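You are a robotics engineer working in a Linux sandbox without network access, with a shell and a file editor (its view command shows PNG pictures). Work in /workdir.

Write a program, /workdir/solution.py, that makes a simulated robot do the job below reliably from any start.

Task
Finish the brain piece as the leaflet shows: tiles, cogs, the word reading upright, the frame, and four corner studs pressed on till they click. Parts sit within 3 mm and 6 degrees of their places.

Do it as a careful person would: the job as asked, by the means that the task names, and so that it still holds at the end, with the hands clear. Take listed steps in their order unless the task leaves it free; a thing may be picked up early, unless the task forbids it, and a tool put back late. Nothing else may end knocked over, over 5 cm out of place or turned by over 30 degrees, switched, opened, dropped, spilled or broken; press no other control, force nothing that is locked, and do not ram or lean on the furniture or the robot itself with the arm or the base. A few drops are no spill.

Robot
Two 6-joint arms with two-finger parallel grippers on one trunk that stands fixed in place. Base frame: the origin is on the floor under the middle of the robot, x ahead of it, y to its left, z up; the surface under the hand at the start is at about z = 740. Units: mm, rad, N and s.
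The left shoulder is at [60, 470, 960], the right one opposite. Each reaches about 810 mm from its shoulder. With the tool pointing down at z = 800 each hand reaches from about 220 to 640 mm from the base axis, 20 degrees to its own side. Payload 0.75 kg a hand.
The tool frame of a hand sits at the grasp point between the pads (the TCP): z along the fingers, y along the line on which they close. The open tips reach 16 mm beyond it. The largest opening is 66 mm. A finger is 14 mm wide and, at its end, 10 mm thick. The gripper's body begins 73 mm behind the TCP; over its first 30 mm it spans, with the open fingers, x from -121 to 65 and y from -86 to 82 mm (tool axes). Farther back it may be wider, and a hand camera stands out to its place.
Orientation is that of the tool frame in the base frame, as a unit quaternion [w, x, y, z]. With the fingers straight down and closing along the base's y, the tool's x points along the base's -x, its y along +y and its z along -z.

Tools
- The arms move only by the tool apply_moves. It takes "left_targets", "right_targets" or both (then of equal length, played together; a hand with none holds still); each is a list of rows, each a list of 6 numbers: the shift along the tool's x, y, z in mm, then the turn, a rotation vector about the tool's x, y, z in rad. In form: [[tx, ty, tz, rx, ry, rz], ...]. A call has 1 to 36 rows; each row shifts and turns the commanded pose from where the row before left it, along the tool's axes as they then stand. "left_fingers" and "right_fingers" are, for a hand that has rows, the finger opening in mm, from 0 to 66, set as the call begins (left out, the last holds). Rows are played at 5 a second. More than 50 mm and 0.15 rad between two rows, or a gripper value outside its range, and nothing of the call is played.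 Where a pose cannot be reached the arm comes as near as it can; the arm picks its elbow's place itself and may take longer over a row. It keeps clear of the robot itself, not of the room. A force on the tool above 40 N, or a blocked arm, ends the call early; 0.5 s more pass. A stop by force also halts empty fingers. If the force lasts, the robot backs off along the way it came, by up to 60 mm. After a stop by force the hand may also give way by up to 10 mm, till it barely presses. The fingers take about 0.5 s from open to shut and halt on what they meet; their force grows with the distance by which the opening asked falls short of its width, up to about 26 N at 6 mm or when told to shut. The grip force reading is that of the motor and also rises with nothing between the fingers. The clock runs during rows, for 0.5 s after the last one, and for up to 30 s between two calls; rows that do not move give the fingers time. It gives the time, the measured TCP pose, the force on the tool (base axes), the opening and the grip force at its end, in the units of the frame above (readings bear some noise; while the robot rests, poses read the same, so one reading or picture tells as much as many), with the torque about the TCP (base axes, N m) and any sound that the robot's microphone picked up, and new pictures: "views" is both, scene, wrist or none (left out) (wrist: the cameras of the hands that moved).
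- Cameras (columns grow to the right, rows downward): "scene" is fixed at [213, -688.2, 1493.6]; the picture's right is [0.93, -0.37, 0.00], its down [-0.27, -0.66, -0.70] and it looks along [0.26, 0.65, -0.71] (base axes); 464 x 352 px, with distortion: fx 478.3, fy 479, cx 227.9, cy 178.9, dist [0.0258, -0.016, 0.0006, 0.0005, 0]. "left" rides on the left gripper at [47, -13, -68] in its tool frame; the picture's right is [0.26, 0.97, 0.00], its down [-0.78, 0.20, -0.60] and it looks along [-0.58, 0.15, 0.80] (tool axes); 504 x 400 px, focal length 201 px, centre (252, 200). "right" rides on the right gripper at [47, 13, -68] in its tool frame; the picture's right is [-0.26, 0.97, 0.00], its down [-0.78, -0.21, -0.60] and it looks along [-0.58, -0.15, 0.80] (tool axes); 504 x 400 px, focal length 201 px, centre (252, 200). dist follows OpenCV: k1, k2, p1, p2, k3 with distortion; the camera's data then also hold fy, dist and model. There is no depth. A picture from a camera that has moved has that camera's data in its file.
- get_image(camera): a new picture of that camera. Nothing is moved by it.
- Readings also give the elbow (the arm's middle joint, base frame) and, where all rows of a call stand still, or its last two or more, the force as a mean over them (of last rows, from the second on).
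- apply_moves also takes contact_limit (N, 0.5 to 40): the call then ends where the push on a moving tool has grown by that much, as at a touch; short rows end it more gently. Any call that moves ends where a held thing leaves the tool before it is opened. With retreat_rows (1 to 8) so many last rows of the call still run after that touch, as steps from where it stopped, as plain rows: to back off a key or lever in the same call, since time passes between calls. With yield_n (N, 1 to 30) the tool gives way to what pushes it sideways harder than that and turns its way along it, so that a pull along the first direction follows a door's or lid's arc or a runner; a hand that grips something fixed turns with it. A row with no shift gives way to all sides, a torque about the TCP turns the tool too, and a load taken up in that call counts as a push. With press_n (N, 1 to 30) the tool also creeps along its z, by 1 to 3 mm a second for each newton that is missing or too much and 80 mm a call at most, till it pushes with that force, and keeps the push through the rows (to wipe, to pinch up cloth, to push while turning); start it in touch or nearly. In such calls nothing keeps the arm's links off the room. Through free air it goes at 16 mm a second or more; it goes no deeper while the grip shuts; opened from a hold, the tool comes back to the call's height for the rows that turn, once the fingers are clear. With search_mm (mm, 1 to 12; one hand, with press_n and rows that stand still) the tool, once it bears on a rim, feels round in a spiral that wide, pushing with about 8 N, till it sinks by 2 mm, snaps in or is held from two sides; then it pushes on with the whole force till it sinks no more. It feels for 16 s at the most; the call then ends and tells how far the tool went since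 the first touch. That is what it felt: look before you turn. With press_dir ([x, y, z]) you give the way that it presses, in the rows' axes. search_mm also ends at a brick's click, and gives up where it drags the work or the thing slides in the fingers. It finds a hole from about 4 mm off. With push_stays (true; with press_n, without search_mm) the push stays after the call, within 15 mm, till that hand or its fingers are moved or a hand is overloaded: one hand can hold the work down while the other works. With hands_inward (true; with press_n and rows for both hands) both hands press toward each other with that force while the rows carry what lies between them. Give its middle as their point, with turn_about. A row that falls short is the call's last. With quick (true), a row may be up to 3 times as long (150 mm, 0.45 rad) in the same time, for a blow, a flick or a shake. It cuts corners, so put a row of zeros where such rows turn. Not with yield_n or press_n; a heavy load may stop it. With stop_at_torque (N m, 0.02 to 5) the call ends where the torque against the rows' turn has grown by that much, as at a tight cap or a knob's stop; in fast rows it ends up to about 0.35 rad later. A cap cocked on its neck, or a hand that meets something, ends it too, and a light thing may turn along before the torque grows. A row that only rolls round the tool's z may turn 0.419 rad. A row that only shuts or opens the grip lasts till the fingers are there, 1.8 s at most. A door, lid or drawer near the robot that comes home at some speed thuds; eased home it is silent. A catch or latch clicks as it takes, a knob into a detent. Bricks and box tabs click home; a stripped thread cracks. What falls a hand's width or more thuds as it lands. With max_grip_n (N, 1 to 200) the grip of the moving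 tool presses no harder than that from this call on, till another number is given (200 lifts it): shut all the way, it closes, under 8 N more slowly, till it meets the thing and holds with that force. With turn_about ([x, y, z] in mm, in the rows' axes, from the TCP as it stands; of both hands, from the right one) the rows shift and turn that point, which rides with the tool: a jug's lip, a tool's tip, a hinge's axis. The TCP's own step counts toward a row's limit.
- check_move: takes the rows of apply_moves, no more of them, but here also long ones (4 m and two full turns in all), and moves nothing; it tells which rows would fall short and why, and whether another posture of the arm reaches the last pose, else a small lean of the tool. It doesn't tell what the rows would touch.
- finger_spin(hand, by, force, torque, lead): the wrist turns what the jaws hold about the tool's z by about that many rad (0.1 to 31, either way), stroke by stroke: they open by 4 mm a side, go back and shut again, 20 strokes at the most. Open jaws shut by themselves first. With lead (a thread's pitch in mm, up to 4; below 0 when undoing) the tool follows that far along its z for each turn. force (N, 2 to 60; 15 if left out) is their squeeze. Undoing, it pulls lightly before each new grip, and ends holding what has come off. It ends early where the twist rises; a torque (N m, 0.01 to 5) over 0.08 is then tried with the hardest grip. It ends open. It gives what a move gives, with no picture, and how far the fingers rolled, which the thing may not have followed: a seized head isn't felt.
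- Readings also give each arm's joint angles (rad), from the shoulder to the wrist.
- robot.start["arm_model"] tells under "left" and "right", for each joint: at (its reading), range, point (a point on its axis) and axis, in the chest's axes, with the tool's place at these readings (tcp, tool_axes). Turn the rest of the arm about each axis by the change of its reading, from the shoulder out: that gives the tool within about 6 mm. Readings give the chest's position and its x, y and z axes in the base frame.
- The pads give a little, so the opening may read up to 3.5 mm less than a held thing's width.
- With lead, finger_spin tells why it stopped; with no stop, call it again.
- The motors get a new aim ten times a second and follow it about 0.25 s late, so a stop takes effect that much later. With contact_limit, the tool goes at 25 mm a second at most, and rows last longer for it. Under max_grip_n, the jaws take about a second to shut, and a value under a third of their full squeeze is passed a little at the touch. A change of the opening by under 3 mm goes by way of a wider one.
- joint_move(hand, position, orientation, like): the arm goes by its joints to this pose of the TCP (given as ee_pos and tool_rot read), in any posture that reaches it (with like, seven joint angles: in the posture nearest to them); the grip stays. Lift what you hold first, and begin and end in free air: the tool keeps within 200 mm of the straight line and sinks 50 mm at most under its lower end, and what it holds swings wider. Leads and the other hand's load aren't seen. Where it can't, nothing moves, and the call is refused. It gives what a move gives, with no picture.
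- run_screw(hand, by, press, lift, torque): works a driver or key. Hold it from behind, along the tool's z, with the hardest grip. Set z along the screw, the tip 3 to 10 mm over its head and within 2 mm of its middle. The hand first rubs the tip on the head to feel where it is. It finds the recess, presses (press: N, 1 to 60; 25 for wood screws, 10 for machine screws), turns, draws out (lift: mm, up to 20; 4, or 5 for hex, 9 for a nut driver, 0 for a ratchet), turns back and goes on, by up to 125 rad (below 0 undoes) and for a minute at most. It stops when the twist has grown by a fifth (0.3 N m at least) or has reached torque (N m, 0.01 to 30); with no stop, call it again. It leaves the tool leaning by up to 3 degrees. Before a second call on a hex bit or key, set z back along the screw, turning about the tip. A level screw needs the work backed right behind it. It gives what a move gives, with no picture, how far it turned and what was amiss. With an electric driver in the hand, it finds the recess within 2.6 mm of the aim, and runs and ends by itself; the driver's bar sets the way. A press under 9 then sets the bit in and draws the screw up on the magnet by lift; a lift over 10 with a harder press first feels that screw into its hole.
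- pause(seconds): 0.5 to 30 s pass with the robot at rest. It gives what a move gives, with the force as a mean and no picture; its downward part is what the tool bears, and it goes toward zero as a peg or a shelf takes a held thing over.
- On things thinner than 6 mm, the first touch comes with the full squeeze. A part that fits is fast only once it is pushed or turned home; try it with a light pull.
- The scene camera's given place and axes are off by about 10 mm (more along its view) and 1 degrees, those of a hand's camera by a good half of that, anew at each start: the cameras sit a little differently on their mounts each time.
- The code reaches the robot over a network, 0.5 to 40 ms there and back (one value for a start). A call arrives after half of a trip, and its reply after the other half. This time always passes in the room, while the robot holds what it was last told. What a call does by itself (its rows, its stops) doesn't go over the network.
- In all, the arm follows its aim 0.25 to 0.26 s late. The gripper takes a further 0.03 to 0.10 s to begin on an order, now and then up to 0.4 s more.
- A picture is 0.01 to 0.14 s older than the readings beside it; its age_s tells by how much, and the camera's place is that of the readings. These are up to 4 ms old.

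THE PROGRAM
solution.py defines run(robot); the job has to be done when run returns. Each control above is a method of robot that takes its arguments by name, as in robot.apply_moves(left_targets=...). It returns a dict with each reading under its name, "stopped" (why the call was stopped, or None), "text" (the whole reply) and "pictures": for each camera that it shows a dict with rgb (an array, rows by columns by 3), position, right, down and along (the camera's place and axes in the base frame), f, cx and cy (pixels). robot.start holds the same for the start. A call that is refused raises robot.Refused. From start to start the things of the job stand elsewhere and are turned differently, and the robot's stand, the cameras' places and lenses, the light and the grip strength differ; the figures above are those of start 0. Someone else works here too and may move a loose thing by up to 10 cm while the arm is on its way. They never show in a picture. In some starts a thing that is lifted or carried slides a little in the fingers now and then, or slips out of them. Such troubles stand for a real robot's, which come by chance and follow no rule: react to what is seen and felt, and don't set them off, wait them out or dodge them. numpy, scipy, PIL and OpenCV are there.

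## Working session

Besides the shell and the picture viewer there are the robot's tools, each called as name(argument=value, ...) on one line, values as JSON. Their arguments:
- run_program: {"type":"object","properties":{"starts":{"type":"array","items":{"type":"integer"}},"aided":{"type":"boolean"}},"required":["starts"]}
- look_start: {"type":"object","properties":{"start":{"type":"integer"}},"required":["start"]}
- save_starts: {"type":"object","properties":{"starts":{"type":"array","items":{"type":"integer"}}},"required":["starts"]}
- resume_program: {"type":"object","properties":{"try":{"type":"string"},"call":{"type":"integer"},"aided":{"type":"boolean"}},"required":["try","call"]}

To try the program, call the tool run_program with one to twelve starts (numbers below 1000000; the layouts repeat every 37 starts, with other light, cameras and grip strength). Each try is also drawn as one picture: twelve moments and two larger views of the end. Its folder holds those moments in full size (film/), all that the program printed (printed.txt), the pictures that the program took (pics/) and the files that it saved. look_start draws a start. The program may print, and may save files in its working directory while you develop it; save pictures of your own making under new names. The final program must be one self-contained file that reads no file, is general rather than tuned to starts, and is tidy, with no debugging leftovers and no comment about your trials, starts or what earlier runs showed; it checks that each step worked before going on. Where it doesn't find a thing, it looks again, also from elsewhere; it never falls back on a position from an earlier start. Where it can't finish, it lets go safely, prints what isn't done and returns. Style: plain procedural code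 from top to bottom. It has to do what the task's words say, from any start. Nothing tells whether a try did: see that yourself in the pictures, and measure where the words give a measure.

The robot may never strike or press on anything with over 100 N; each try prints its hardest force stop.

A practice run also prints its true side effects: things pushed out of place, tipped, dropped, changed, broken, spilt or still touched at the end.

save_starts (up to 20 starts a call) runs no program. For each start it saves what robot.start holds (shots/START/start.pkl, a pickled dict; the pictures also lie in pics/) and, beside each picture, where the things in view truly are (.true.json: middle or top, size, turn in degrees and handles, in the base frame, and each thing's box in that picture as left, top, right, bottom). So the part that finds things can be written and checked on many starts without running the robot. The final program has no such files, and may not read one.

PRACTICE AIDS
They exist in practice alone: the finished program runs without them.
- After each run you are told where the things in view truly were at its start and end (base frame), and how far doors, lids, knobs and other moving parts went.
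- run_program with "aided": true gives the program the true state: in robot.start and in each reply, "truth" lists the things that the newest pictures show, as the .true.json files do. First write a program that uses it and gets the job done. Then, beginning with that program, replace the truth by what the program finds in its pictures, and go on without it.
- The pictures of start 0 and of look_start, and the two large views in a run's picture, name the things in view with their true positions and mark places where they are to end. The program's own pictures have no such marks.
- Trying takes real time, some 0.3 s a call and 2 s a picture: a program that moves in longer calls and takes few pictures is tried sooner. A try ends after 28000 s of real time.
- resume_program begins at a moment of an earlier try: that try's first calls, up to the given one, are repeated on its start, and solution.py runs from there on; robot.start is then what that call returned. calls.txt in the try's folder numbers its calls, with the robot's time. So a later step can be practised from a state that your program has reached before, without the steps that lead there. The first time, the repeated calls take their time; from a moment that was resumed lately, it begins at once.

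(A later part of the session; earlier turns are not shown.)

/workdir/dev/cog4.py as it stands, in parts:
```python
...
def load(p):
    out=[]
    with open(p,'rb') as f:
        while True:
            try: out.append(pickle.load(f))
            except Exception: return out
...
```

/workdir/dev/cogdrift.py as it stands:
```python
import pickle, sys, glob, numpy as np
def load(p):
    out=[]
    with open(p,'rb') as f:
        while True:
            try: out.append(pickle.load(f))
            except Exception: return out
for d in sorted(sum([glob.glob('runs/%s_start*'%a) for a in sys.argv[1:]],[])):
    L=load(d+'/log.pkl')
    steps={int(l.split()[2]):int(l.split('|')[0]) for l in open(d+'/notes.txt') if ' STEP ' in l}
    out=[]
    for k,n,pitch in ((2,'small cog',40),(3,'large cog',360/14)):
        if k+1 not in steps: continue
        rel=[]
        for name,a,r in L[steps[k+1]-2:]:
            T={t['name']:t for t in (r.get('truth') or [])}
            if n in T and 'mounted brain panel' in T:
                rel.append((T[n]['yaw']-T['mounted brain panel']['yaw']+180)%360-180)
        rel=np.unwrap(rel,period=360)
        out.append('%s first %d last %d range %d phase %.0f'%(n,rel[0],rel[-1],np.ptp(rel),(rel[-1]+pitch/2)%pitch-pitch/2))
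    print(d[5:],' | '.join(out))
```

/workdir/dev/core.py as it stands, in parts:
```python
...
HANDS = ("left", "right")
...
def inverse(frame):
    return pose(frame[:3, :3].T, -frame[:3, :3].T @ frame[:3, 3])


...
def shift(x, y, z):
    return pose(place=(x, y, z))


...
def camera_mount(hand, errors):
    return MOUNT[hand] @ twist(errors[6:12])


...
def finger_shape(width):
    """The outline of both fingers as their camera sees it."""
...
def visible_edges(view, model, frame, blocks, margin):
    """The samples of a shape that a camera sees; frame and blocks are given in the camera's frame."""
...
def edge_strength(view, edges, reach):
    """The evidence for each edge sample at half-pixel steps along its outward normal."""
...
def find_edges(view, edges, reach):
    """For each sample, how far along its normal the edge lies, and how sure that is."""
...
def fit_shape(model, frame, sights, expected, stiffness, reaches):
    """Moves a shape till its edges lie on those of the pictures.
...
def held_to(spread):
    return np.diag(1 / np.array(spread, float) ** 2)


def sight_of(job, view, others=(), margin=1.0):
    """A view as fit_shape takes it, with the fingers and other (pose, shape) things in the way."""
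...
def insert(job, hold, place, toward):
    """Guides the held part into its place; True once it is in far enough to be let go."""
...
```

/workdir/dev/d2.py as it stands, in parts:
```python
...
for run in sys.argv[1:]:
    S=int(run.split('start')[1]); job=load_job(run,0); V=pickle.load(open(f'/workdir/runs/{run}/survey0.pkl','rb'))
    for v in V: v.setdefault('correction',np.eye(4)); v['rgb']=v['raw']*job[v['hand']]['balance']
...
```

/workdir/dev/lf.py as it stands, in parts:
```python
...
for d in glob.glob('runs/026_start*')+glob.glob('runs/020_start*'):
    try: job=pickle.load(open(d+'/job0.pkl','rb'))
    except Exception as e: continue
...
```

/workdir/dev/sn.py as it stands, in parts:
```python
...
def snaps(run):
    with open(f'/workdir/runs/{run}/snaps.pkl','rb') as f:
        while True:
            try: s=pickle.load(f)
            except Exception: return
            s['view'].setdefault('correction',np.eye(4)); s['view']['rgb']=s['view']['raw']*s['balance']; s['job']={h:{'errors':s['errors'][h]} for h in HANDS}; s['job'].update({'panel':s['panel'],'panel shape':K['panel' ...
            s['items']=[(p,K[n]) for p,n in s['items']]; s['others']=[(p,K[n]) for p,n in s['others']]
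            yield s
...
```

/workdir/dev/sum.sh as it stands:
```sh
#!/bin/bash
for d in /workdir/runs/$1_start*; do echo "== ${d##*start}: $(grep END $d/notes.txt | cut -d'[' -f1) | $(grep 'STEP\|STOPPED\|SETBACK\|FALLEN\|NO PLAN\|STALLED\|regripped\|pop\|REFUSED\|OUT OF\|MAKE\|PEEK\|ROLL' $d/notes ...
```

```bash
cd /workdir; dev/sum.sh 027; python3 dev/cogdrift.py 027 | sed 's/first -*[0-9]* last -*[0-9]* //g'; sed -n '/STEP 10/,$p' runs/027_start93/notes.txt | cut -c1-230 | head -70
```

```text
== 101: 620|955|1562 END 13  | 31:S1; 33:S2; [12]594:STALLED; 
== 108: 567|830|1368 END 13  | [8]401:STALLED; 
== 74: 690|1088|1749 END 13  | [6]365:S1; 367:S2; 
== 75: 578|895|1411 END 13  | [7]314:S1; 316:S2; 
== 79: 630|932|1618 END 13  | 
== 85: 520|788|1407 END 13  | [1]76:STOP; [4]207:STOP; 208:STOP; 
== 90: 672|972|1633 END 13  | [5]288:STOP; 292:STALLED; [7]451:S1; [8]508:STALLED; 
== 92: 754|1275|1847 END 13  | [7]355:S1; 359:S2; [9]511:S1; 531:S2; 551:S3; 594:S4; 596:S5; 631:PEEK True; 
== 93: 725|1321|1911 END 10  | [10]538:S1; 540:S2; 560:S3; 580:S4; 600:S5; 620:S6; 640:S7; 660:S8; 680:S9; 700:S10; 720:S11; 
== 96: 612|931|1540 END 13  | 32:S1; 34:S2; [11]568:STALLED; 570:regripped [-0.19 -0.; 
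== 97: 581|857|1506 END 13  | 64:S1; 
== 98: 694|1069|1642 END 13  | 69:S1; [4]213:S1; 215:S2; [5]303:STALLED; 306:S1; 
027_start101 small cog range 0 phase 1 | large cog range 0 phase -0
027_start108 small cog range 0 phase -1 | large cog range 0 phase 0
027_start74 small cog range 1 phase 1 | large cog range 1 phase 0
027_start75 small cog range 0 phase 0 | large cog range 1 phase 0
027_start79 small cog range 0 phase -3 | large cog range 0 phase 1
027_start85 small cog range 1 phase 0 | large cog range 1 phase 0
027_start90 small cog range 1 phase -1 | large cog range 1 phase -0
027_start92 small cog range 1 phase 0 | large cog range 1 phase -1
027_start93 small cog range 1 phase 0 | large cog range 0 phase 0
027_start96 small cog range 1 phase -1 | large cog range 1 phase 1
027_start97 small cog range 0 phase 0 | large cog range 1 phase -0
027_start98 small cog range 1 phase -1 | large cog range 1 phase 0
515|762|1365 STEP 10 stud
515|762|1365   travel left 0 [674.92 254.32 837.11]
517|768|1371   inspect stud True 0.50 [679.45 203.2  753.94] tilt 0 yaw 0 False
517|768|1371   plan left final True gap 5 rough False tip 0 lean 35 35 reach 555 572 [596.78  42.49 796.93]
517|768|1372   travel left 0 [673.88 206.4  819.12]
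518|771|1374   hover 0.52 n 38 [ 0.73 -0.27 -0.88] [-0.01  0.    0.01]
519|772|1376   hover 0.57 n 40 [ 1.11 -0.69 -0.66] [ 0.02  0.01 -0.07]
519|772|1376     lower 22.4 push -0.5 [0.4  0.68] -0.02 [ 0.01  2.12 -1.96  0.08  0.4   0.06] tilt 0.1
520|773|1377     lower 19.2 push 1.8 [-0.02 -0.05] 0.15 [-0.38  3.61  2.26  0.06 -0.46  0.04] tilt 0.3
521|774|1378     lower 13.4 push -0.3 [-0.39 -0.08] 0.17 [-0.26  2.31  0.97 -0.1  -0.43 -0.07] tilt 0.6
522|775|1378     lower 11.8 push 0.3 [-1.05  0.45] 0.30 [ 0.12  2.66  0.94 -0.08 -0.48 -0.07] tilt 0.7
523|776|1379     lower 5.3 push 0.1 [-0.29 -0.17] -0.21 [-0.3   2.58 -1.46  0.06 -0.11  0.06] tilt 0.3
524|776|1379     lower 3.0 push -0.5 [ 0.17 -0.86] -0.21 [-0.34  2.19 -0.51  0.08 -0.06  0.06] tilt 0.5
525|777|1380     lower 0.6 push 0.8 [ 0.88 -0.91] -0.09 [-0.46  3.07  0.   -0.03 -0.48 -0.03] tilt 0.5
527|779|1382   closed w 17.5 of 19.0 [ 1.08 -0.33  1.08] 33.3
528|780|1385   held 0.52 n 28 w 17.5 [ 0.   -0.1   0.18] [-2.16  0.41 -0.77]
528|780|1385   travel left 0 [595.64  42.91 829.73]
529|784|1390   slid? 0.28 -> 0.28
529|784|1390   held 0.28 n 28 w 17.5 [-0.03 -0.16 -0.03] [-0.07 -0.01 -0.1 ]
529|784|1390   travel left 0 [607.23  99.35 788.53]
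530|787|1394   held 0.60 n 28 w 17.5 [0.04 0.35 0.03] [-0.05 -0.08  0.36]
530|787|1394     lower 20.6 push -0.1 [ 0.97 -0.64] -0.16 [ 0.19  2.45 -1.26  0.06 -0.49  0.04] tilt 0.3
531|788|1396     lower 16.2 push -0.3 [-1.8   0.35] 0.16 [ 0.1   2.28  1.46 -0.08 -0.45 -0.06] tilt 0.6
532|789|1397     lower 11.6 push -0.9 [-1.11 -0.3 ] -0.10 [-0.34  1.89 -1.09  0.06  0.35  0.05] tilt 0.4
533|790|1397     lower 9.0 push 0.4 [-1.17 -0.73] -0.14 [ 0.08  2.67  1.88  0.06 -0.44  0.04] tilt 0.5
534|790|1398     lower 3.8 push -0.4 [ 0.57 -0.78] -0.28 [ 0.32  2.15 -1.52 -0.04  0.07 -0.03] tilt 0.2
535|791|1399     lower 1.6 push 0.0 [1.05 0.27] -0.03 [ 0.5   2.48 -0.48 -0.06 -0.31 -0.05] tilt 0.2
536|792|1401     lower 0.0 push 0.8 [ 0.65 -0.02] 0.09 [-0.09  3.01 -0.17  0.08 -0.49  0.07] tilt 0.1
538|796|1405   SETBACK 1
538|796|1405   travel left 0 [626.14 142.04 837.87]
540|800|1410   inspect stud False 0.44 [611.32  97.79 754.35] tilt 0 yaw 0 False
540|800|1410   SETBACK 2
540|800|1410   travel left 0 [310. 400. 980.]
558|850|1451   panel 0.82 n 355 [-0.32  0.93 -0.15] [ 0.07 -0.28  0.04] [513.95 -50.35]
558|850|1451 SURVEY [513.95 -50.35] -89.52384243250559 [('stud', '0.91', 488, -312), ('stud', '0.87', 364, -326), ('stud', '0.50', 610, 98)]
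558|850|1452   travel left 0 [622.48 143.89 838.77]
560|857|1458   inspect stud False 0.46 [611.65  97.7  753.78] tilt 0 yaw -0 False
560|857|1458   SETBACK 3
560|857|1458   travel left 0 [310. 400. 980.]
578|907|1502   panel 0.83 n 284 [ 0.23 -0.51 -1.08] [ 0.12 -0.18 -0.11] [514.26 -51.53]
578|907|1503 SURVEY [514.26 -51.53] -89.63486733877096 [('stud', '0.94', 488, -312), ('stud', '0.86', 364, -326), ('stud', '0.35', 610, 98)]
578|907|1503   travel left 0 [622.48 143.89 838.77]
580|914|1510   inspect stud False 0.46 [611.54  98.07 753.88] tilt 0 yaw -0 False
580|914|1510   SETBACK 4
580|914|1510   travel left 0 [310. 400. 980.]
598|963|1557   panel 0.83 n 347 [-0.58  1.53 -0.18] [ 0.05 -0.28  0.1 ] [514.03 -50.37]
598|963|1558 SURVEY [514.03 -50.37] -89.53717256885342 [('stud', '0.94', 488, -312), ('stud', '0.86', 364, -326), ('stud', '0.23', 610, 98)]
598|963|1559   travel left 0 [603.23 147.95 837.11]
600|970|1567   inspect stud False 0.46 [611.56  98.13 754.14] tilt 0 yaw -0 False
600|970|1567   SETBACK 5
600|970|1567   travel left 0 [310. 400. 980.]
618|1020|1621   panel 0.82 n 324 [-0.34  1.01 -0.63] [ 0.15 -0.32 -0.1 ] [513.83 -50.28]
618|1020|1622 SURVEY [513.83 -50.28] -89.64086843848598 [('stud', '0.94', 488, -312), ('stud', '0.85', 364, -326), ('stud', '0.17', 610, 98)]
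618|1020|1622   travel left 0 [616.39 148.   837.11]
620|1027|1629   inspect stud False 0.47 [611.7   97.96 753.9 ] tilt 0 yaw -0 False
620|1027|1629   SETBACK 6
620|1027|1629   travel left 0 [310. 400. 980.]
638|1077|1674   panel 0.84 n 346 [-0.08  0.75 -0.26] [-0.01 -0.38  0.01] [513.75 -50.34]
638|1077|1675 SURVEY [513.75 -50.34] -89.62994351683426 [('stud', '0.91', 488, -312), ('stud', '0.89', 366, -326), ('stud', '0.13', 610, 98)]
638|1077|1675   travel left 0 [616.39 148.   837.11]
640|1084|1681   inspect stud False 0.42 [611.53  98.15 754.31] tilt 0 yaw 0 False
640|1084|1681   SETBACK 7
640|1084|1681   travel left 0 [310. 400. 980.]
658|1133|1726   panel 0.83 n 304 [-0.    0.61 -0.5 ] [ 0.05 -0.35  0.  ] [513.87 -50.49]
658|1133|1727 SURVEY [513.87 -50.49] -89.6293248159721 [('stud', '0.86', 366, -326), ('stud', '0.84', 488, -312), ('stud', '0.09', 610, 98)]
658|1133|1728   travel left 0 [622.48 143.89 838.77]
660|1140|1736   inspect stud False 0.47 [611.56  97.76 753.89] tilt 0 yaw -0 False
660|1140|1736   SETBACK 8
660|1140|1736   travel left 0 [310. 400. 980.]
678|1189|1776   panel 0.81 n 313 [-0.4   1.07 -0.66] [ 0.25 -0.31 -0.04] [513.95 -50.18]
```

```bash
cd /workdir; cat dev/sn.py | head -30; python3 dev/sn.py runs/027_start93 515 600 2>&1 | tail -3; grep -v '#DBG' src/40_fit.py | sed -n '/^def make_view/,/^def locate/p'
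```

```text
"""sn.py run call_from call_to [tags] [half] [scale] [cols]"""
import sys,pickle; sys.path.insert(0,'/workdir/dev'); from show import *
K=part_kinds(); K['panel']=panel_shape()
def snaps(run):
    with open(f'/workdir/runs/{run}/snaps.pkl','rb') as f:
        while True:
            try: s=pickle.load(f)
            except Exception: return
            s['view'].setdefault('correction',np.eye(4)); s['view']['rgb']=s['view']['raw']*s['balance']; s['job']={h:{'errors':s['errors'][h]} for h in HANDS}; s['job'].update({'panel':s['panel'],'panel shape':K['panel']})
            s['items']=[(p,K[n]) for p,n in s['items']]; s['others']=[(p,K[n]) for p,n in s['others']]
            yield s
if __name__=='__main__':
    a=sys.argv; tags=a[4].split(',') if len(a)>4 and a[4]!='all' else None; half=int(a[5]) if len(a)>5 else 70; scale=float(a[6]) if len(a)>6 else 2; cols=int(a[7]) if len(a)>7 else 5
    ims=[];lab=[]
    for run in a[1].split(','):
      for s in snaps(run):
        if int(a[2])<=s['call']<=int(a[3]) and (not tags or s['tag'] in tags):
            f,m=s['items'][0]; c=carry(f,[0,0,8]) if 'name' in m else carry(view_tool(s['job'],s['view']),[5,0,25])
            ims.append(overlay(s['job'],s['view'],s['items'],c if half else None,half,scale,s['others'])); lab.append(f"{s['call']} {s['tag']}")
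    mont(ims[:40],cols,'/workdir/dev/a.png',1,lab); print(len(ims))
    with open(f'/workdir/runs/{run}/snaps.pkl','rb') as f:
         ~~~~^^^^^^^^^^^^^^^^^^^^^^^^^^^^^^^^^^^^^^^
FileNotFoundError: [Errno 2] No such file or directory: '/workdir/runs/runs/027_start93/snaps.pkl'
def make_view(job, hand, picture):
    """A picture with the joint readings that belong to it."""
    arm = job[hand]
    axes = Rotation.from_matrix(np.array([picture[name] for name in ("right", "down", "along")]).T).as_matrix()
    tool = pose(axes @ MOUNT[hand][:3, :3].T, forward(hand, arm["joints"])[:3, 3])
    arm["joints"] = backward(hand, tool)
    return {"hand": hand, "joints": arm["joints"], "width": arm["width"], "raw": picture["rgb"],
            "rgb": picture["rgb"].astype(np.float32) * arm["balance"], "correction": np.eye(4),
            "f": picture["f"], "centre": np.array([picture["cx"], picture["cy"]]) - 0.5}


def view_tool(job, view):
    return view["correction"] @ true_tool(view["hand"], view["joints"], job[view["hand"]]["errors"])


def view_camera(job, view):
    return view_tool(job, view) @ camera_mount(view["hand"], job[view["hand"]]["errors"])


def project(view, points):
    return view["f"] * points[..., :2] / np.maximum(points[..., 2:], 1e-3) + view["centre"]


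def in_picture(view, points, margin=3):
    pixels, size = project(view, points), np.array(view["rgb"].shape[1::-1])
    return (points[..., 2] > 10) & np.all((pixels > margin) & (pixels < size - 1 - margin), axis=-1)


def hidden(eye, points, solids, margin=0.0):
    """Which points lie behind any of the solids, each grown by the margin."""
    out = np.zeros(len(points), bool)
    for planes in solids:
        at_eye = planes[:, :3] @ eye + planes[:, 3] - margin
        at_point = points @ planes[:, :3].T + planes[:, 3] - margin
        crossing = at_eye / (at_eye - at_point + 1e-12)
        enters = np.where((at_eye > 0) & (at_point <= 0), crossing, 0).max(1)
        leaves = np.where((at_eye <= 0) & (at_point > 0), crossing, 1).min(1)
        out |= (enters < leaves) & ~((at_eye > 0) & (at_point > 0)).any(1)
    return out


def ramp(value, low, high):
    return np.clip((value - low) / (high - low), 0, 1)


def likeness(rgb, tint):
    """How well colours match a tint, from 0 to 1."""
    red, green, blue = np.moveaxis(rgb + 6, -1, 0)
    if tint == RED:
        return ramp(1 - np.maximum(green, blue) / red, 0.30, 0.45)
    if tint == TEAL:
        return ramp(1 - red / np.minimum(green, blue), 0.10, 0.28)
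    if tint == GOLD:
        return ramp(1 - blue / green, 0.38, 0.55) * ramp(green / red, 0.52, 0.66)
    return ramp(blue / red, 0.68, 0.85)


def visible_edges(view, model, frame, blocks, margin):
    """The samples of a shape that a camera sees; frame and blocks are given in the camera's frame."""
    eye = inverse(frame)[:3, 3]
    toward = eye - model["point"]
    front, behind = ((toward * model[name]).sum(1) > 0 for name in ("face", "other"))
    crease = front & behind & (model["face"] != model["other"]).any(1)
    index = np.flatnonzero((front != behind) | (front & behind & model["sharp"]))
    index = index[in_picture(view, carry(frame, model["point"][index]))]
    index = index[~hidden(eye, model["point"][index], model["solids"], -0.2)]
    points = carry(frame, model["point"][index])
    keep = ~hidden(np.zeros(3), points, blocks, margin)
    index, points = index[keep], points[keep]
    along = np.where(front[index, None], 1, -1) * model["along"][index] @ frame[:3, :3].T
    pixels = project(view, points)
    tangent = unit(project(view, points + 0.05 * along) - pixels)
    return {"index": index, "point": points, "pixel": pixels, "tangent": tangent,
            "normal": np.c_[-tangent[:, 1], tangent[:, 0]],
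            "tint": np.where(crease[index], ANY, model["tint"][index])}


def edge_strength(view, edges, reach):
    """The evidence for each edge sample at half-pixel steps along its outward normal."""
    steps = np.arange(-reach - 2, reach + 2.01, 0.5)
    colours = 0
    for aside in (-0.8, 0.8):
        at = (edges["pixel"] + aside * edges["tangent"])[:, None] + steps[:, None] * edges["normal"][:, None]
        colours = colours + 0.5 * cv2.remap(view["rgb"], at.astype(np.float32), None, cv2.INTER_CUBIC,
                                            borderMode=cv2.BORDER_REPLICATE)
    change = colours[:, 5:-3] - colours[:, 3:-5]
    slope = np.linalg.norm(change, axis=2) / np.sqrt(3)
    inner, outer = np.maximum(colours[:, 1:-7], 0), np.maximum(colours[:, 7:-1], 0)
    belief = np.ones_like(slope)
    for tint in np.unique(edges["tint"]):
        rows = edges["tint"] == tint
        if tint in (LIGHT, DARK):
            belief[rows] = change[rows].sum(2) * (1 if tint == DARK else -1) > 0
        elif tint != ANY:
            belief[rows] = 0.04 + np.maximum(likeness(inner[rows], tint) - likeness(outer[rows], tint), 0)
    return steps[4:-4], slope, belief * slope / (slope + 4 + 0.06 * np.maximum(colours[:, 4:-4].mean(2), 0))


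def find_edges(view, edges, reach):
    """For each sample, how far along its normal the edge lies, and how sure that is."""
    steps, slope, belief = edge_strength(view, edges, reach)
    peak = np.zeros(slope.shape, bool)
    peak[:, 1:-1] = (slope[:, 1:-1] >= slope[:, :-2]) & (slope[:, 1:-1] > slope[:, 2:])
    score = peak * belief
    best = np.clip(np.argmax(score * np.exp(-0.8 * (steps / reach) ** 2), 1), 1, len(steps) - 2)
    rows = np.arange(len(best))
    low, top, high = slope[rows, best - 1], slope[rows, best], slope[rows, best + 1]
    offset = steps[best] + 0.25 * np.clip((low - high) / (low - 2 * top + high - 1e-6), -1, 1)
    return offset, score[rows, best] * (top > 2.5)


def overall_match(matches, along):
    """The samples' mean match, lowered where the edges of one direction are missing."""
    weights = (along @ ring((0, 0), 1, 0, 12)[:, :2].T) ** 2
    weakest = ((matches @ weights + 3 * matches.mean()) / (weights.sum(0) + 3)).min()
    return float(min(matches.mean(), weakest + 0.15))


def fit_shape(model, frame, sights, expected, stiffness, reaches):
    """Moves a shape till its edges lie on those of the pictures.

    Each sight is a view, its camera's pose, the solids in the way and their margin. The stiffness
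    (an inverse covariance, in the shape's axes) holds the shape to its expected pose.
    """
    result = {"pose": frame, "information": np.zeros((6, 6)), "match": 0.0, "count": 0}
    for reach in reaches:
        found = []
        for view, camera, blocks, margin in sights:
            edges = visible_edges(view, model, inverse(camera) @ frame, blocks, margin)
            if len(edges["index"]):
                offset, sure = find_edges(view, edges, reach)
                found.append((view, inverse(camera), edges["index"], edges["normal"],
                              edges["pixel"] + offset[:, None] * edges["normal"], sure))
        if not found:
            return dict(result, match=0.0, count=0)
        sure = np.concatenate([item[5] for item in found])
        for _ in range(3):
            slopes, misses = [], []
            for view, to_camera, index, normal, target, _ in found:
                in_camera, local = to_camera @ frame, model["point"][index]
                points = carry(in_camera, local)
                misses.append(((target - project(view, points)) * normal).sum(1))
                pull = np.c_[normal, -(normal * points[:, :2]).sum(1) / points[:, 2]] * view["f"] / points[:, 2:]
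                pull = pull @ in_camera[:3, :3]
                slopes.append(np.c_[pull, np.cross(local, pull)])
            slopes, misses = np.vstack(slopes), np.concatenate(misses)
            weight = sure / (1 + (misses / (0.22 * reach)) ** 2) / (0.2 * reach) ** 2
            weight *= min(1, 80 / len(sure))
            information = slopes.T @ (weight[:, None] * slopes)
            pulled = slopes.T @ (weight * misses) + stiffness @ untwist(inverse(frame) @ expected)
            frame = frame @ twist(np.linalg.solve(information + stiffness, pulled))
        along = model["along"][np.concatenate([item[2] for item in found])] @ frame[:2, :3].T
        result = {"pose": frame, "information": information, "count": len(sure),
                  "match": overall_match(np.minimum(sure / 0.4, 1) * np.exp(-0.5 * (misses / 0.7) ** 2), along)}
    return result


def held_to(spread):
    return np.diag(1 / np.array(spread, float) ** 2)


def sight_of(job, view, others=(), margin=1.0):
    """A view as fit_shape takes it, with the fingers and other (pose, shape) things in the way."""
    camera = view_camera(job, view)
    to_camera = inverse(camera_mount(view["hand"], job[view["hand"]]["errors"]))
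    blocks = [moved_solid(to_camera, planes) for planes in finger_solids(view["width"])]
    for frame, model in others:
        blocks += [moved_solid(inverse(camera) @ frame, planes) for planes in model["solids"]]
    return view, camera, blocks, margin


def edge_votes(model, frame, shifts, sight, gradients):
    """How well a shape's outline lies on a picture's edges after each of many shifts."""
    view, camera, blocks, margin = sight
    edges = visible_edges(view, model, inverse(camera) @ frame, blocks, margin)
    if not len(edges["index"]):
        return np.zeros(len(shifts)), 0
    at = project(view, edges["point"] + (shifts @ camera[:3, :3])[:, None]).astype(np.float32)
    across = sum(cv2.remap(gradient, at, None, cv2.INTER_LINEAR) * edges["normal"][:, axis, None]
                 for axis, gradient in enumerate(gradients))
    slope = np.linalg.norm(across, axis=2)
    return (slope / (slope + 12)).sum(1), len(edges["index"])


def locate(model, frames, shifts, sights, stiffness, tries=3):
```

```bash
cd /workdir; python3 dev/sn.py 027_start93 515 580 inspect,hover,held 40 3.5 4 2>&1 | tail -3
```

```text
13
```

View /workdir/dev/a.png

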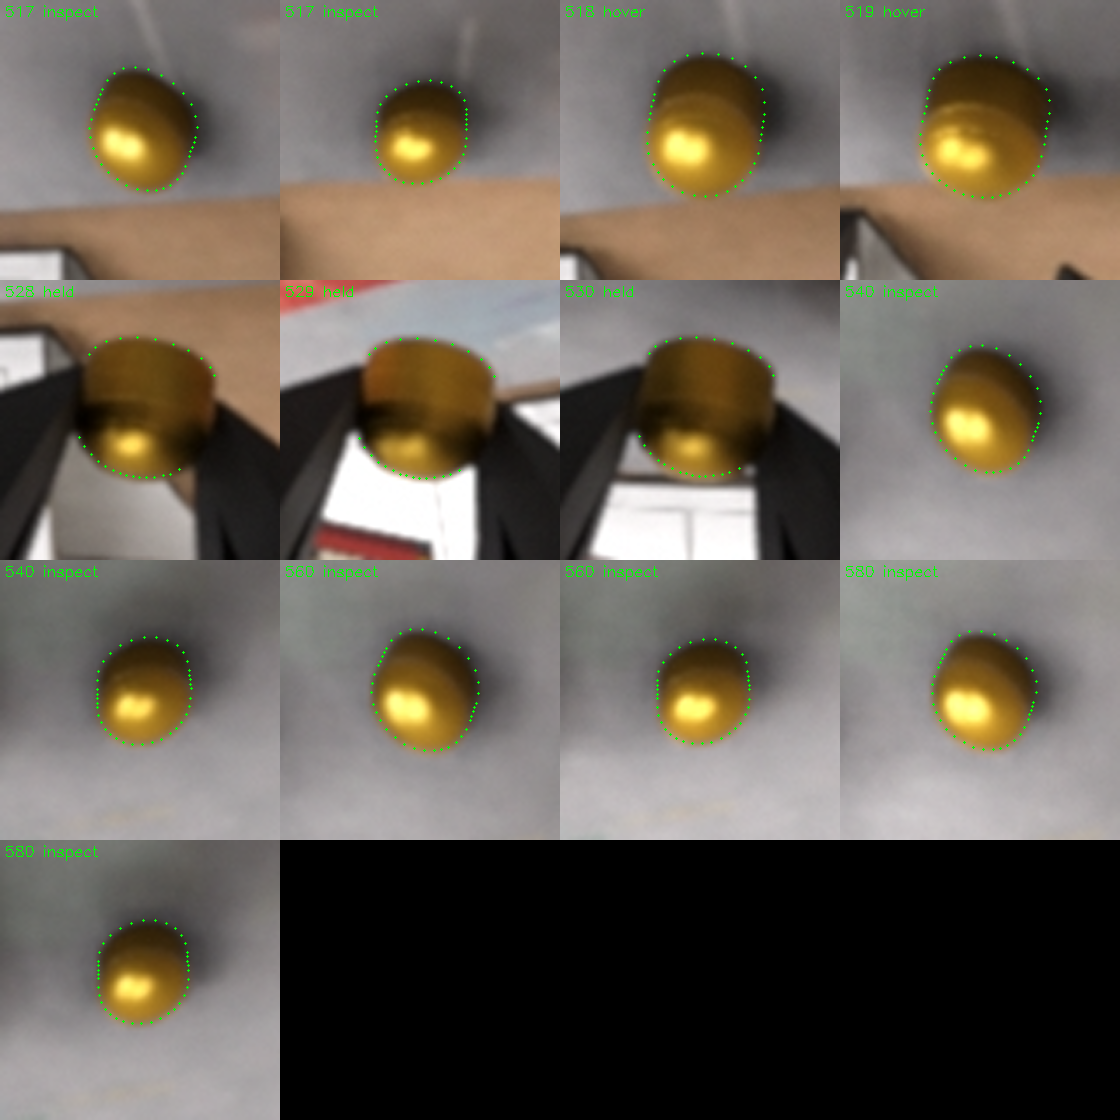

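```bash
cd /workdir; grep -v '#DBG' src/50_calib.py | sed -n '/^def measure_fingers/,$p'; cat > dev/blur.py <<'E'
import sys,pickle,glob; sys.path.insert(0,'/workdir/dev')
from sn import *
from scipy.special import erf
from scipy.optimize import least_squares
def softness(view, edges):
    steps=np.arange(-6,6.01,0.5)
    off,sure=find_edges(view,edges,3)
    at=edges['pixel'][:,None]+(off[:,None]+steps)[...,None]*edges['normal'][:,None]
    c=cv2.remap(view['rgb'].mean(2),at.astype(np.float32),None,cv2.INTER_CUBIC)
    rise=c[:,-1]-c[:,0]
    g=(sure>0.5)&(rise>40)
    return ((c[:,13]-c[:,11])/rise)[g]
rows=[]
for d in sorted(glob.glob('runs/02[67]_start*')):
    run=d[5:]; st={h:[] for h in HANDS}; M={h:{} for h in HANDS}
    for s in snaps(run):
        v=s['view']; h=v['hand']; f,m=s['items'][0]
        if s['tag']=='inspect' and len(st[h])<400:
            e=visible_edges(v,finger_shape(v['width']),inverse(camera_mount(h,s['errors'][h])),[],0)
            st[h]+=list(softness(v,e))
    for l in open(d+'/notes.txt'):
        w=l.split()
        if len(w)>2 and w[1]=='travel': h=w[2]
        if len(w)>2 and w[1]=='inspect' and ' stud ' in l: M[h].setdefault('i',[]).append(float(w[4]))
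    for h in HANDS: rows.append((np.median(st[h]),run,h,M[h].get('i',[])[:6]))
for r in sorted(rows): print('%.2f'%r[0],r[1][4:],r[2][0],r[3])
E
python3 dev/blur.py
```

```text
def measure_fingers(job, hand, views):
    """Finds how the camera sits on the hand from the open fingers, which are dark in every view."""
    brightest = np.sort([view["raw"].mean(2) for view in views], axis=0)[-2].astype(np.float32)
    limit = cv2.threshold(brightest.astype(np.uint8), 0, 255, cv2.THRESH_OTSU)[0]
    outline_only = cv2.GaussianBlur(np.float32(200) * (brightest > 0.8 * limit), (0, 0), 1)
    to_camera = frame_shift_matrix(inverse(MOUNT[hand]))
    stiffness, fit = to_camera.T @ held_to(ARM_SPREAD[6:12]) @ to_camera, {"pose": np.eye(4)}
    for gray, reaches in ((outline_only, (40, 40, 30, 20, 12, 8, 5)), (brightest, (3, 2, 2))):
        sight = (dict(views[0], rgb=np.dstack([gray] * 3)), MOUNT[hand], [], 0)
        fit = fit_shape(finger_shape(66.0), fit["pose"], [sight], np.eye(4), stiffness, reaches)
    if fit["match"] > 0.6:
        job[hand]["mount"] = inverse(fit["pose"]) @ MOUNT[hand]
        job[hand]["errors"][6:12] = untwist(inverse(MOUNT[hand]) @ job[hand]["mount"])
    return fit["match"] > 0.6


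def calibration_misses(job, hand, errors, panel):
    """How badly an arm's errors and the panel's pose explain all that its camera has measured."""
    arm, mount = job[hand], camera_mount(hand, errors)
    misses = [untwist(mount @ inverse(arm["mount"])) / [0.4, 0.15, 0.4, 0.3 * DEG, 0.3 * DEG, 0.2 * DEG]]
    for joints, seen, root in arm["keys"]:
        misses.append(root @ untwist(mount @ seen @ inverse(panel) @ true_tool(hand, joints, errors)))
    return np.array(misses)


def calibrate(job, rounds=2):
    """Fits the errors of both arms and the panel's place to all key views."""
    size = len(ARM_SPREAD)
    scale = np.r_[ARM_SPREAD, ARM_SPREAD, 100, 100, 1]
    state = np.r_[job["left"]["errors"], job["right"]["errors"], job["panel"][:2, 3], yaw_of(job["panel"])]
    for _ in range(rounds):
        normal = np.diag(np.r_[np.ones(2 * size), 0.01, 0.01, 0.01])
        pull = np.r_[-state[:-3] / scale[:-3], 0, 0, 0]
        for number, hand in enumerate(HANDS):
            if "mount" not in job[hand]:
                continue
            columns = np.r_[number * size:(number + 1) * size, 2 * size:2 * size + 3]
            tries = [state[columns] + nudge for nudge in np.vstack([0 * columns, np.diag(scale[columns] * 1e-4)])]
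            misses = np.array([calibration_misses(job, hand, own[:-3], level(own[-3], own[-2], PANEL_Z, own[-1]))
                               for own in tries])
            weight = np.repeat(1 / np.sqrt(1 + (misses[0] ** 2).sum(1) / 20), 6)
            slopes = (misses[1:] - misses[0]).reshape(len(columns), -1) / 1e-4
            normal[np.ix_(columns, columns)] += (slopes * weight) @ slopes.T
            pull[columns] -= slopes @ (weight * misses[0].ravel())
        state = state + np.linalg.solve(normal, pull) * scale
    job["left"]["errors"], job["right"]["errors"] = state[:size], state[size:-3]
    job["panel"] = level(state[-3], state[-2], PANEL_Z, state[-1])


def track_panel(job, view, start, spread, reaches, others=()):
    """The panel's pose as one view shows it; spread tells how far off the tool may be."""
    to_tool = frame_shift_matrix(inverse(view_tool(job, view)) @ start)
    stiffness = to_tool.T @ held_to([spread] * 3 + [spread * 0.2 * DEG] * 3) @ to_tool
    return fit_shape(job["panel shape"], start, [sight_of(job, view, others)], start, stiffness, reaches)


def add_key(job, view, fit):
    """Keeps a view of the panel for the calibration."""
    hand = view["hand"]
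    seen = inverse(view_tool(job, view)) @ fit["pose"]
    to_panel = frame_shift_matrix(inverse(seen))
    information = to_panel.T @ fit["information"] @ to_panel + held_to([30] * 3 + [0.2] * 3)
    spread = np.linalg.inv(information) + np.diag(np.array([0.2] * 3 + [0.06 * DEG] * 3) ** 2)
    in_camera = inverse(view_camera(job, view)) @ fit["pose"]
    job[hand]["keys"].append((view["joints"], in_camera, np.linalg.cholesky(np.linalg.inv(spread)).T))


0.37 start93 l [0.59, 0.62, 0.5, 0.44, 0.46, 0.46]
0.40 start98 l [0.7, 0.56, 0.73, 0.67]
0.41 start101 r [0.8, 0.58]
0.42 start58 r [0.61, 0.0, 0.54, 0.62]
0.43 start92 l [0.41, 0.46, 0.42, 0.51, 0.44, 0.57]
0.44 start108 l [0.71, 0.61]
0.46 start96 l [0.59, 0.66, 0.62, 0.59]
0.47 start55 l [0.5]
0.49 start57 r [0.66, 0.82]
0.49 start54 r [0.64, 0.77]
0.51 start98 r [0.69]
0.51 start52 r [0.66, 0.75, 0.66, 0.68]
0.52 start51 r [0.63, 0.67]
0.53 start51 l [0.69, 0.6, 0.65]
0.55 start52 l [0.72]
0.55 start108 r [0.87, 0.75]
0.56 start53 r [0.77, 0.62]
0.61 start55 r [0.83, 0.79, 0.77]
0.62 start75 r [0.85, 0.83]
0.63 start90 r [0.8, 0.65]
0.63 start85 r [0.72]
0.64 start33 l [0.88]
0.65 start75 l [0.63, 0.73, 0.68]
0.65 start50 l [0.79, 0.88]
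0.66 start93 r []
0.66 start56 l [0.71, 0.79]
0.67 start97 r [0.68, 0.72, 0.74]
0.68 start58 l [0.65, 0.73]
0.70 start34 l [0.69, 0.76]
0.72 start101 l [0.67, 0.68]
0.72 start57 l [0.72, 0.76, 0.66]
0.75 start79 r [0.68, 0.73, 0.67, 0.68]
0.76 start74 l [0.8, 0.84, 0.72]
0.76 start92 r [0.86, 0.8, 0.71]
0.79 start53 l [0.77, 0.69]
0.82 start42 r [0.71, 0.83, 0.68, 0.71]
0.83 start42 l [0.73]
0.86 start79 l [0.7]
0.86 start97 l [0.67]
0.89 start50 r [0.73, 0.0, 0.72, 0.8]
0.93 start96 r [0.77]
0.98 start34 r [0.85, 0.82]
0.98 start54 l [0.72, 0.77]
1.00 start90 l [0.77, 0.79]
1.01 start85 l [0.82, 0.83, 0.9]
1.05 start74 r [0.84, 0.83]
1.06 start56 r [0.78, 0.89]
1.15 start33 r [0.77, 0.87, 0.74]
```

```bash
cd /workdir; sed -n '/^def balance_colours/,/^def /p' src/*.py; cat > dev/blur2.py <<'E'
import sys,pickle,glob; sys.path.insert(0,'/workdir/dev')
from sn import *
def steep(view, edges):
    steps=np.arange(-6,6.01,0.5)
    off,sure=find_edges(view,edges,3)
    at=edges['pixel'][:,None]+(off[:,None]+steps)[...,None]*edges['normal'][:,None]
    c=cv2.remap(view['rgb'].mean(2),at.astype(np.float32),None,cv2.INTER_CUBIC)
    rise=c[:,-1]-c[:,0]; g=(sure>0.5)&(rise>40)
    return ((c[:,13]-c[:,11])/rise)[g]
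def sharp(rgb,a,s0,s1):
    f=cv2.GaussianBlur(rgb,(0,0),s0) if s0 else rgb
    return np.maximum(rgb+a*(f-cv2.GaussianBlur(rgb,(0,0),s1)),0)
for run,h in (('027_start93','left'),('027_start92','left'),('026_start58','right'),('027_start98','left')):
    S=[s for s in snaps(run) if s['view']['hand']==h]
    st=[s for s in S if s['items'][0][1].get('name')=='stud']
    I=[s for s in st if s['tag']=='inspect'][:12]; H=[s for s in st if s['tag']=='held'][:10]; O=[s for s in S if s['tag'] in('inspect','check') and s['items'][0][1]['name']!='stud'][:14]
    for a,s0,s1 in ((0,0,1),(1,0,1.0),(2,0,1.0),(3,0,1.0),(1,0,1.5),(1.5,0,1.5),(3,0.6,1.2),(5,0.7,1.1)):
        def m(L,off=0):
            out=[]
            for s in L:
                v=dict(s['view'],rgb=sharp(s['view']['rgb'].astype(np.float32),a,s0,s1)); f,k=s['items'][0]; f=shift(off,off,0)@f
                out.append(fit_shape(k,f,[sight_of(s['job'],v,s['others'])],f,held_to([2,2,2,.03,.03,.03]),(4,3,3,2,2))['match'])
            return '%.2f %.2f %.2f'%(min(out),np.mean(out),max(out))
        e=np.concatenate([steep(dict(s['view'],rgb=sharp(s['view']['rgb'].astype(np.float32),a,s0,s1)),visible_edges(s['view'],finger_shape(s['view']['width']),inverse(camera_mount(h,s['errors'][h])),[],0)) for s in O[:6]])
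        print(run[4:],a,s0,s1,'steep %.2f'%np.median(e),'| stud',m(I),'| held',m(H),'| other',m(O),'| false',m(I+O,14))
E
python3 dev/blur2.py
```

```text
def balance_colours(job, hand, views):
    """Scales a camera's colours so that the board round the panel is gray."""
    u, v = in_frame(job["panel"], *map_grid(4.0))
    around = (np.maximum(abs(u), abs(v)) > 115) & (np.hypot(u, v) < 190)
    colours = np.vstack([flat[valid & around] for flat, valid in (table_map(job, view, BOARD_Z, 4.0) for view in views)])
    blueness = colours[:, 2] / (colours[:, 0] + 1)
    job[hand]["balance"] *= 130 / np.median(colours[blueness > np.median(blueness)], axis=0)
    for view in views:
        view["rgb"] = view["raw"] * job[hand]["balance"]


def evidence_maps(job, views, z, others=()):
start93 0 0 1 steep 0.37 | stud 0.47 0.56 0.77 | held 0.17 0.53 0.82 | other 0.71 0.76 0.88 | false 0.00 0.10 0.45
start93 1 0 1.0 steep 0.46 | stud 0.51 0.66 0.81 | held 0.52 0.66 0.81 | other 0.71 0.78 0.90 | false 0.00 0.12 0.47
start93 2 0 1.0 steep 0.55 | stud 0.54 0.74 0.85 | held 0.58 0.70 0.85 | other 0.70 0.79 0.91 | false 0.01 0.14 0.49
start93 3 0 1.0 steep 0.64 | stud 0.54 0.77 0.88 | held 0.53 0.69 0.84 | other 0.69 0.80 0.92 | false 0.01 0.16 0.51
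start93 1 0 1.5 steep 0.52 | stud 0.55 0.75 0.86 | held 0.60 0.70 0.79 | other 0.71 0.79 0.91 | false 0.00 0.13 0.48
start93 1.5 0 1.5 steep 0.59 | stud 0.54 0.78 0.91 | held 0.61 0.70 0.80 | other 0.70 0.79 0.92 | false 0.01 0.14 0.49
start93 3 0.6 1.2 steep 0.60 | stud 0.55 0.78 0.90 | held 0.59 0.70 0.85 | other 0.70 0.80 0.92 | false 0.00 0.13 0.52
start93 5 0.7 1.1 steep 0.63 | stud 0.53 0.79 0.90 | held 0.56 0.69 0.82 | other 0.69 0.80 0.92 | false 0.00 0.14 0.54
start92 0 0 1 steep 0.42 | stud 0.49 0.57 0.68 | held 0.37 0.47 0.57 | other 0.61 0.81 0.93 | false 0.00 0.10 0.32
start92 1 0 1.0 steep 0.54 | stud 0.58 0.64 0.73 | held 0.42 0.52 0.64 | other 0.64 0.83 0.94 | false 0.00 0.12 0.34
start92 2 0 1.0 steep 0.66 | stud 0.61 0.70 0.79 | held 0.42 0.52 0.59 | other 0.69 0.84 0.92 | false 0.00 0.15 0.42
start92 3 0 1.0 steep 0.78 | stud 0.64 0.72 0.83 | held 0.43 0.53 0.61 | other 0.71 0.84 0.94 | false 0.01 0.18 0.50
start92 1 0 1.5 steep 0.61 | stud 0.57 0.69 0.77 | held 0.42 0.52 0.60 | other 0.65 0.83 0.94 | false 0.00 0.13 0.39
start92 1.5 0 1.5 steep 0.70 | stud 0.61 0.73 0.82 | held 0.42 0.50 0.57 | other 0.65 0.83 0.94 | false 0.00 0.14 0.42
start92 3 0.6 1.2 steep 0.71 | stud 0.58 0.73 0.81 | held 0.42 0.50 0.57 | other 0.65 0.84 0.94 | false 0.00 0.14 0.40
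start92 5 0.7 1.1 steep 0.74 | stud 0.63 0.73 0.81 | held 0.43 0.50 0.57 | other 0.66 0.84 0.94 | false 0.00 0.14 0.41
start58 0 0 1 steep 0.41 | stud 0.00 0.52 0.80 | held 0.43 0.58 0.71 | other 0.72 0.82 0.90 | false 0.00 0.10 0.32
start58 1 0 1.0 steep 0.53 | stud 0.00 0.55 0.84 | held 0.48 0.70 0.92 | other 0.71 0.84 0.94 | false 0.00 0.12 0.37
start58 2 0 1.0 steep 0.64 | stud 0.00 0.60 0.89 | held 0.47 0.70 0.90 | other 0.73 0.84 0.95 | false 0.00 0.15 0.41
start58 3 0 1.0 steep 0.75 | stud 0.01 0.62 0.90 | held 0.50 0.69 0.89 | other 0.72 0.85 0.95 | false 0.01 0.17 0.45
start58 1 0 1.5 steep 0.59 | stud 0.00 0.59 0.89 | held 0.51 0.72 0.91 | other 0.74 0.84 0.93 | false 0.00 0.13 0.37
start58 1.5 0 1.5 steep 0.68 | stud 0.00 0.61 0.89 | held 0.48 0.70 0.92 | other 0.72 0.85 0.94 | false 0.00 0.14 0.40
start58 3 0.6 1.2 steep 0.69 | stud 0.00 0.61 0.86 | held 0.53 0.71 0.92 | other 0.72 0.84 0.93 | false 0.00 0.14 0.40
start58 5 0.7 1.1 steep 0.73 | stud 0.00 0.61 0.87 | held 0.52 0.70 0.90 | other 0.73 0.85 0.93 | false 0.00 0.14 0.40
start98 0 0 1 steep 0.39 | stud 0.56 0.76 0.90 | held 0.36 0.58 0.85 | other 0.45 0.74 0.85 | false 0.00 0.11 0.28
start98 1 0 1.0 steep 0.50 | stud 0.71 0.78 0.88 | held 0.50 0.66 0.83 | other 0.49 0.76 0.87 | false 0.00 0.14 0.29
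start98 2 0 1.0 steep 0.60 | stud 0.71 0.78 0.83 | held 0.51 0.69 0.87 | other 0.54 0.78 0.89 | false 0.01 0.16 0.35
start98 3 0 1.0 steep 0.70 | stud 0.62 0.75 0.83 | held 0.50 0.66 0.89 | other 0.57 0.78 0.89 | false 0.01 0.19 0.44
start98 1 0 1.5 steep 0.56 | stud 0.70 0.77 0.83 | held 0.51 0.68 0.84 | other 0.49 0.77 0.89 | false 0.00 0.15 0.35
start98 1.5 0 1.5 steep 0.65 | stud 0.63 0.75 0.80 | held 0.51 0.66 0.88 | other 0.53 0.77 0.87 | false 0.01 0.16 0.34
start98 3 0.6 1.2 steep 0.65 | stud 0.62 0.74 0.79 | held 0.51 0.65 0.89 | other 0.53 0.77 0.88 | false 0.01 0.16 0.36
start98 5 0.7 1.1 steep 0.68 | stud 0.56 0.73 0.80 | held 0.50 0.66 0.90 | other 0.53 0.77 0.88 | false 0.01 0.16 0.37
```

```bash
cd /workdir; grep -n 'balance' src/*.py dev/*.py | grep -v '^dev/\(core\|final\)' | cut -c1-110 | head -20; cat > dev/blur3.py <<'E'
import sys,pickle,glob; sys.path.insert(0,'/workdir/dev')
from core import *
rows=[]
for d in sorted(glob.glob('runs/02[67]_start*')):
    V=pickle.load(open(d+'/survey0.pkl','rb')); job=pickle.load(open(d+'/job0.pkl','rb'))
    for h in HANDS:
        views=[v for v in V if v['hand']==h]
        brightest = np.sort([view["raw"].mean(2) for view in views], axis=0)[-2].astype(np.float32)
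        view=dict(views[0], rgb=np.dstack([brightest] * 3))
        slope=edge_strength(view, visible_edges(view, finger_shape(66.0), inverse(job[h]['mount']), [], 0), 3)[1]
        rows.append((np.median(2*slope.max(1)/slope.sum(1)),d[14:],h[0]))
print(' '.join('%.2f:%s%s'%r for r in sorted(rows)))
E
python3 dev/blur3.py
```

```text
src/40_fit.py:10:            "rgb": picture["rgb"].astype(np.float32) * arm["balance"], "correction": np.eye(4
src/55_survey.py:20:                     "band": DEAD_BAND.copy(), "balance": np.ones(3, np.float32), "keys": 
src/60_detect.py:13:def balance_colours(job, hand, views):
src/60_detect.py:19:    job[hand]["balance"] *= 130 / np.median(colours[blueness > np.median(blueness)], axis=
src/60_detect.py:21:        view["rgb"] = view["raw"] * job[hand]["balance"]
src/70_plan.py:189:    """Turns that take a part past its balance. The hand rolls a bar; with other parts it l
src/90_main.py:24:        balance_colours(job, hand, views[hand])
dev/d1.py:16:    for h in HANDS: balance_colours(job,h,SV[h])
dev/d2.py:5:    for v in V: v.setdefault('correction',np.eye(4)); v['rgb']=v['raw']*job[v['hand']]['balance']
dev/d3.py:7:    for v in V: v.setdefault('correction',np.eye(4)); v['rgb']=v['raw']*job[v['hand']]['balance']
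dev/e3.py:3:('''"rgb": picture["rgb"].astype(np.float32) * arm["balance"],
dev/e3.py:4:''','''"rgb": picture["rgb"].astype(np.float32) * arm["balance"], "correction": np.eye(4),
dev/r1.py:5:    for h in HANDS: balance_colours(job,h,SV[h])
dev/r1.py:8:    for t,v,e in out: v['rgb']=v['raw']*job[v['hand']]['balance']; groups.setdefault(tuple(t['cent
dev/sn.py:9:            s['view'].setdefault('correction',np.eye(4)); s['view']['rgb']=s['view']['raw']*s['bal
dev/t1.py:13:    job={h:dict(errors=np.zeros(24),balance=np.ones(3,np.float32),keys=[]) for h in HANDS}; job['
dev/t2.py:5:    job={h:dict(errors=np.zeros(24),balance=np.ones(3,np.float32),keys=[]) for h in HANDS}
dev/t3.py:3:job={h:dict(errors=np.zeros(24),balance=np.ones(3,np.float32),keys=[]) for h in HANDS}
dev/t41.py:9:    """Turns that take a part past its balance. The hand rolls a bar; with other parts it leans o
dev/t42.py:14:    for v in V: v.setdefault('correction',np.eye(4)); v['rgb']=v['raw']*job[v['hand']]['balance'
0.36:93l 0.38:98l 0.39:101r 0.41:58r 0.41:92l 0.41:96l 0.42:108l 0.43:55l 0.43:57r 0.44:54r 0.46:52r 0.46:98r 0.47:51l 0.47:51r 0.48:52l 0.48:108r 0.48:53r 0.50:55r 0.51:90r 0.52:85r 0.52:75r 0.52:33l 0.52:50l 0.53:75l 0.54:56l 0.54:93r 0.55:58l 0.55:97r 0.55:34l 0.55:57l 0.58:79r 0.58:101l 0.58:74l 0.59:53l 0.60:92r 0.62:42r 0.62:42l 0.63:97l 0.64:79l 0.64:50r 0.65:96r 0.66:34r 0.66:54l 0.67:33r 0.67:90l 0.67:85l 0.68:74r 0.69:56r
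```

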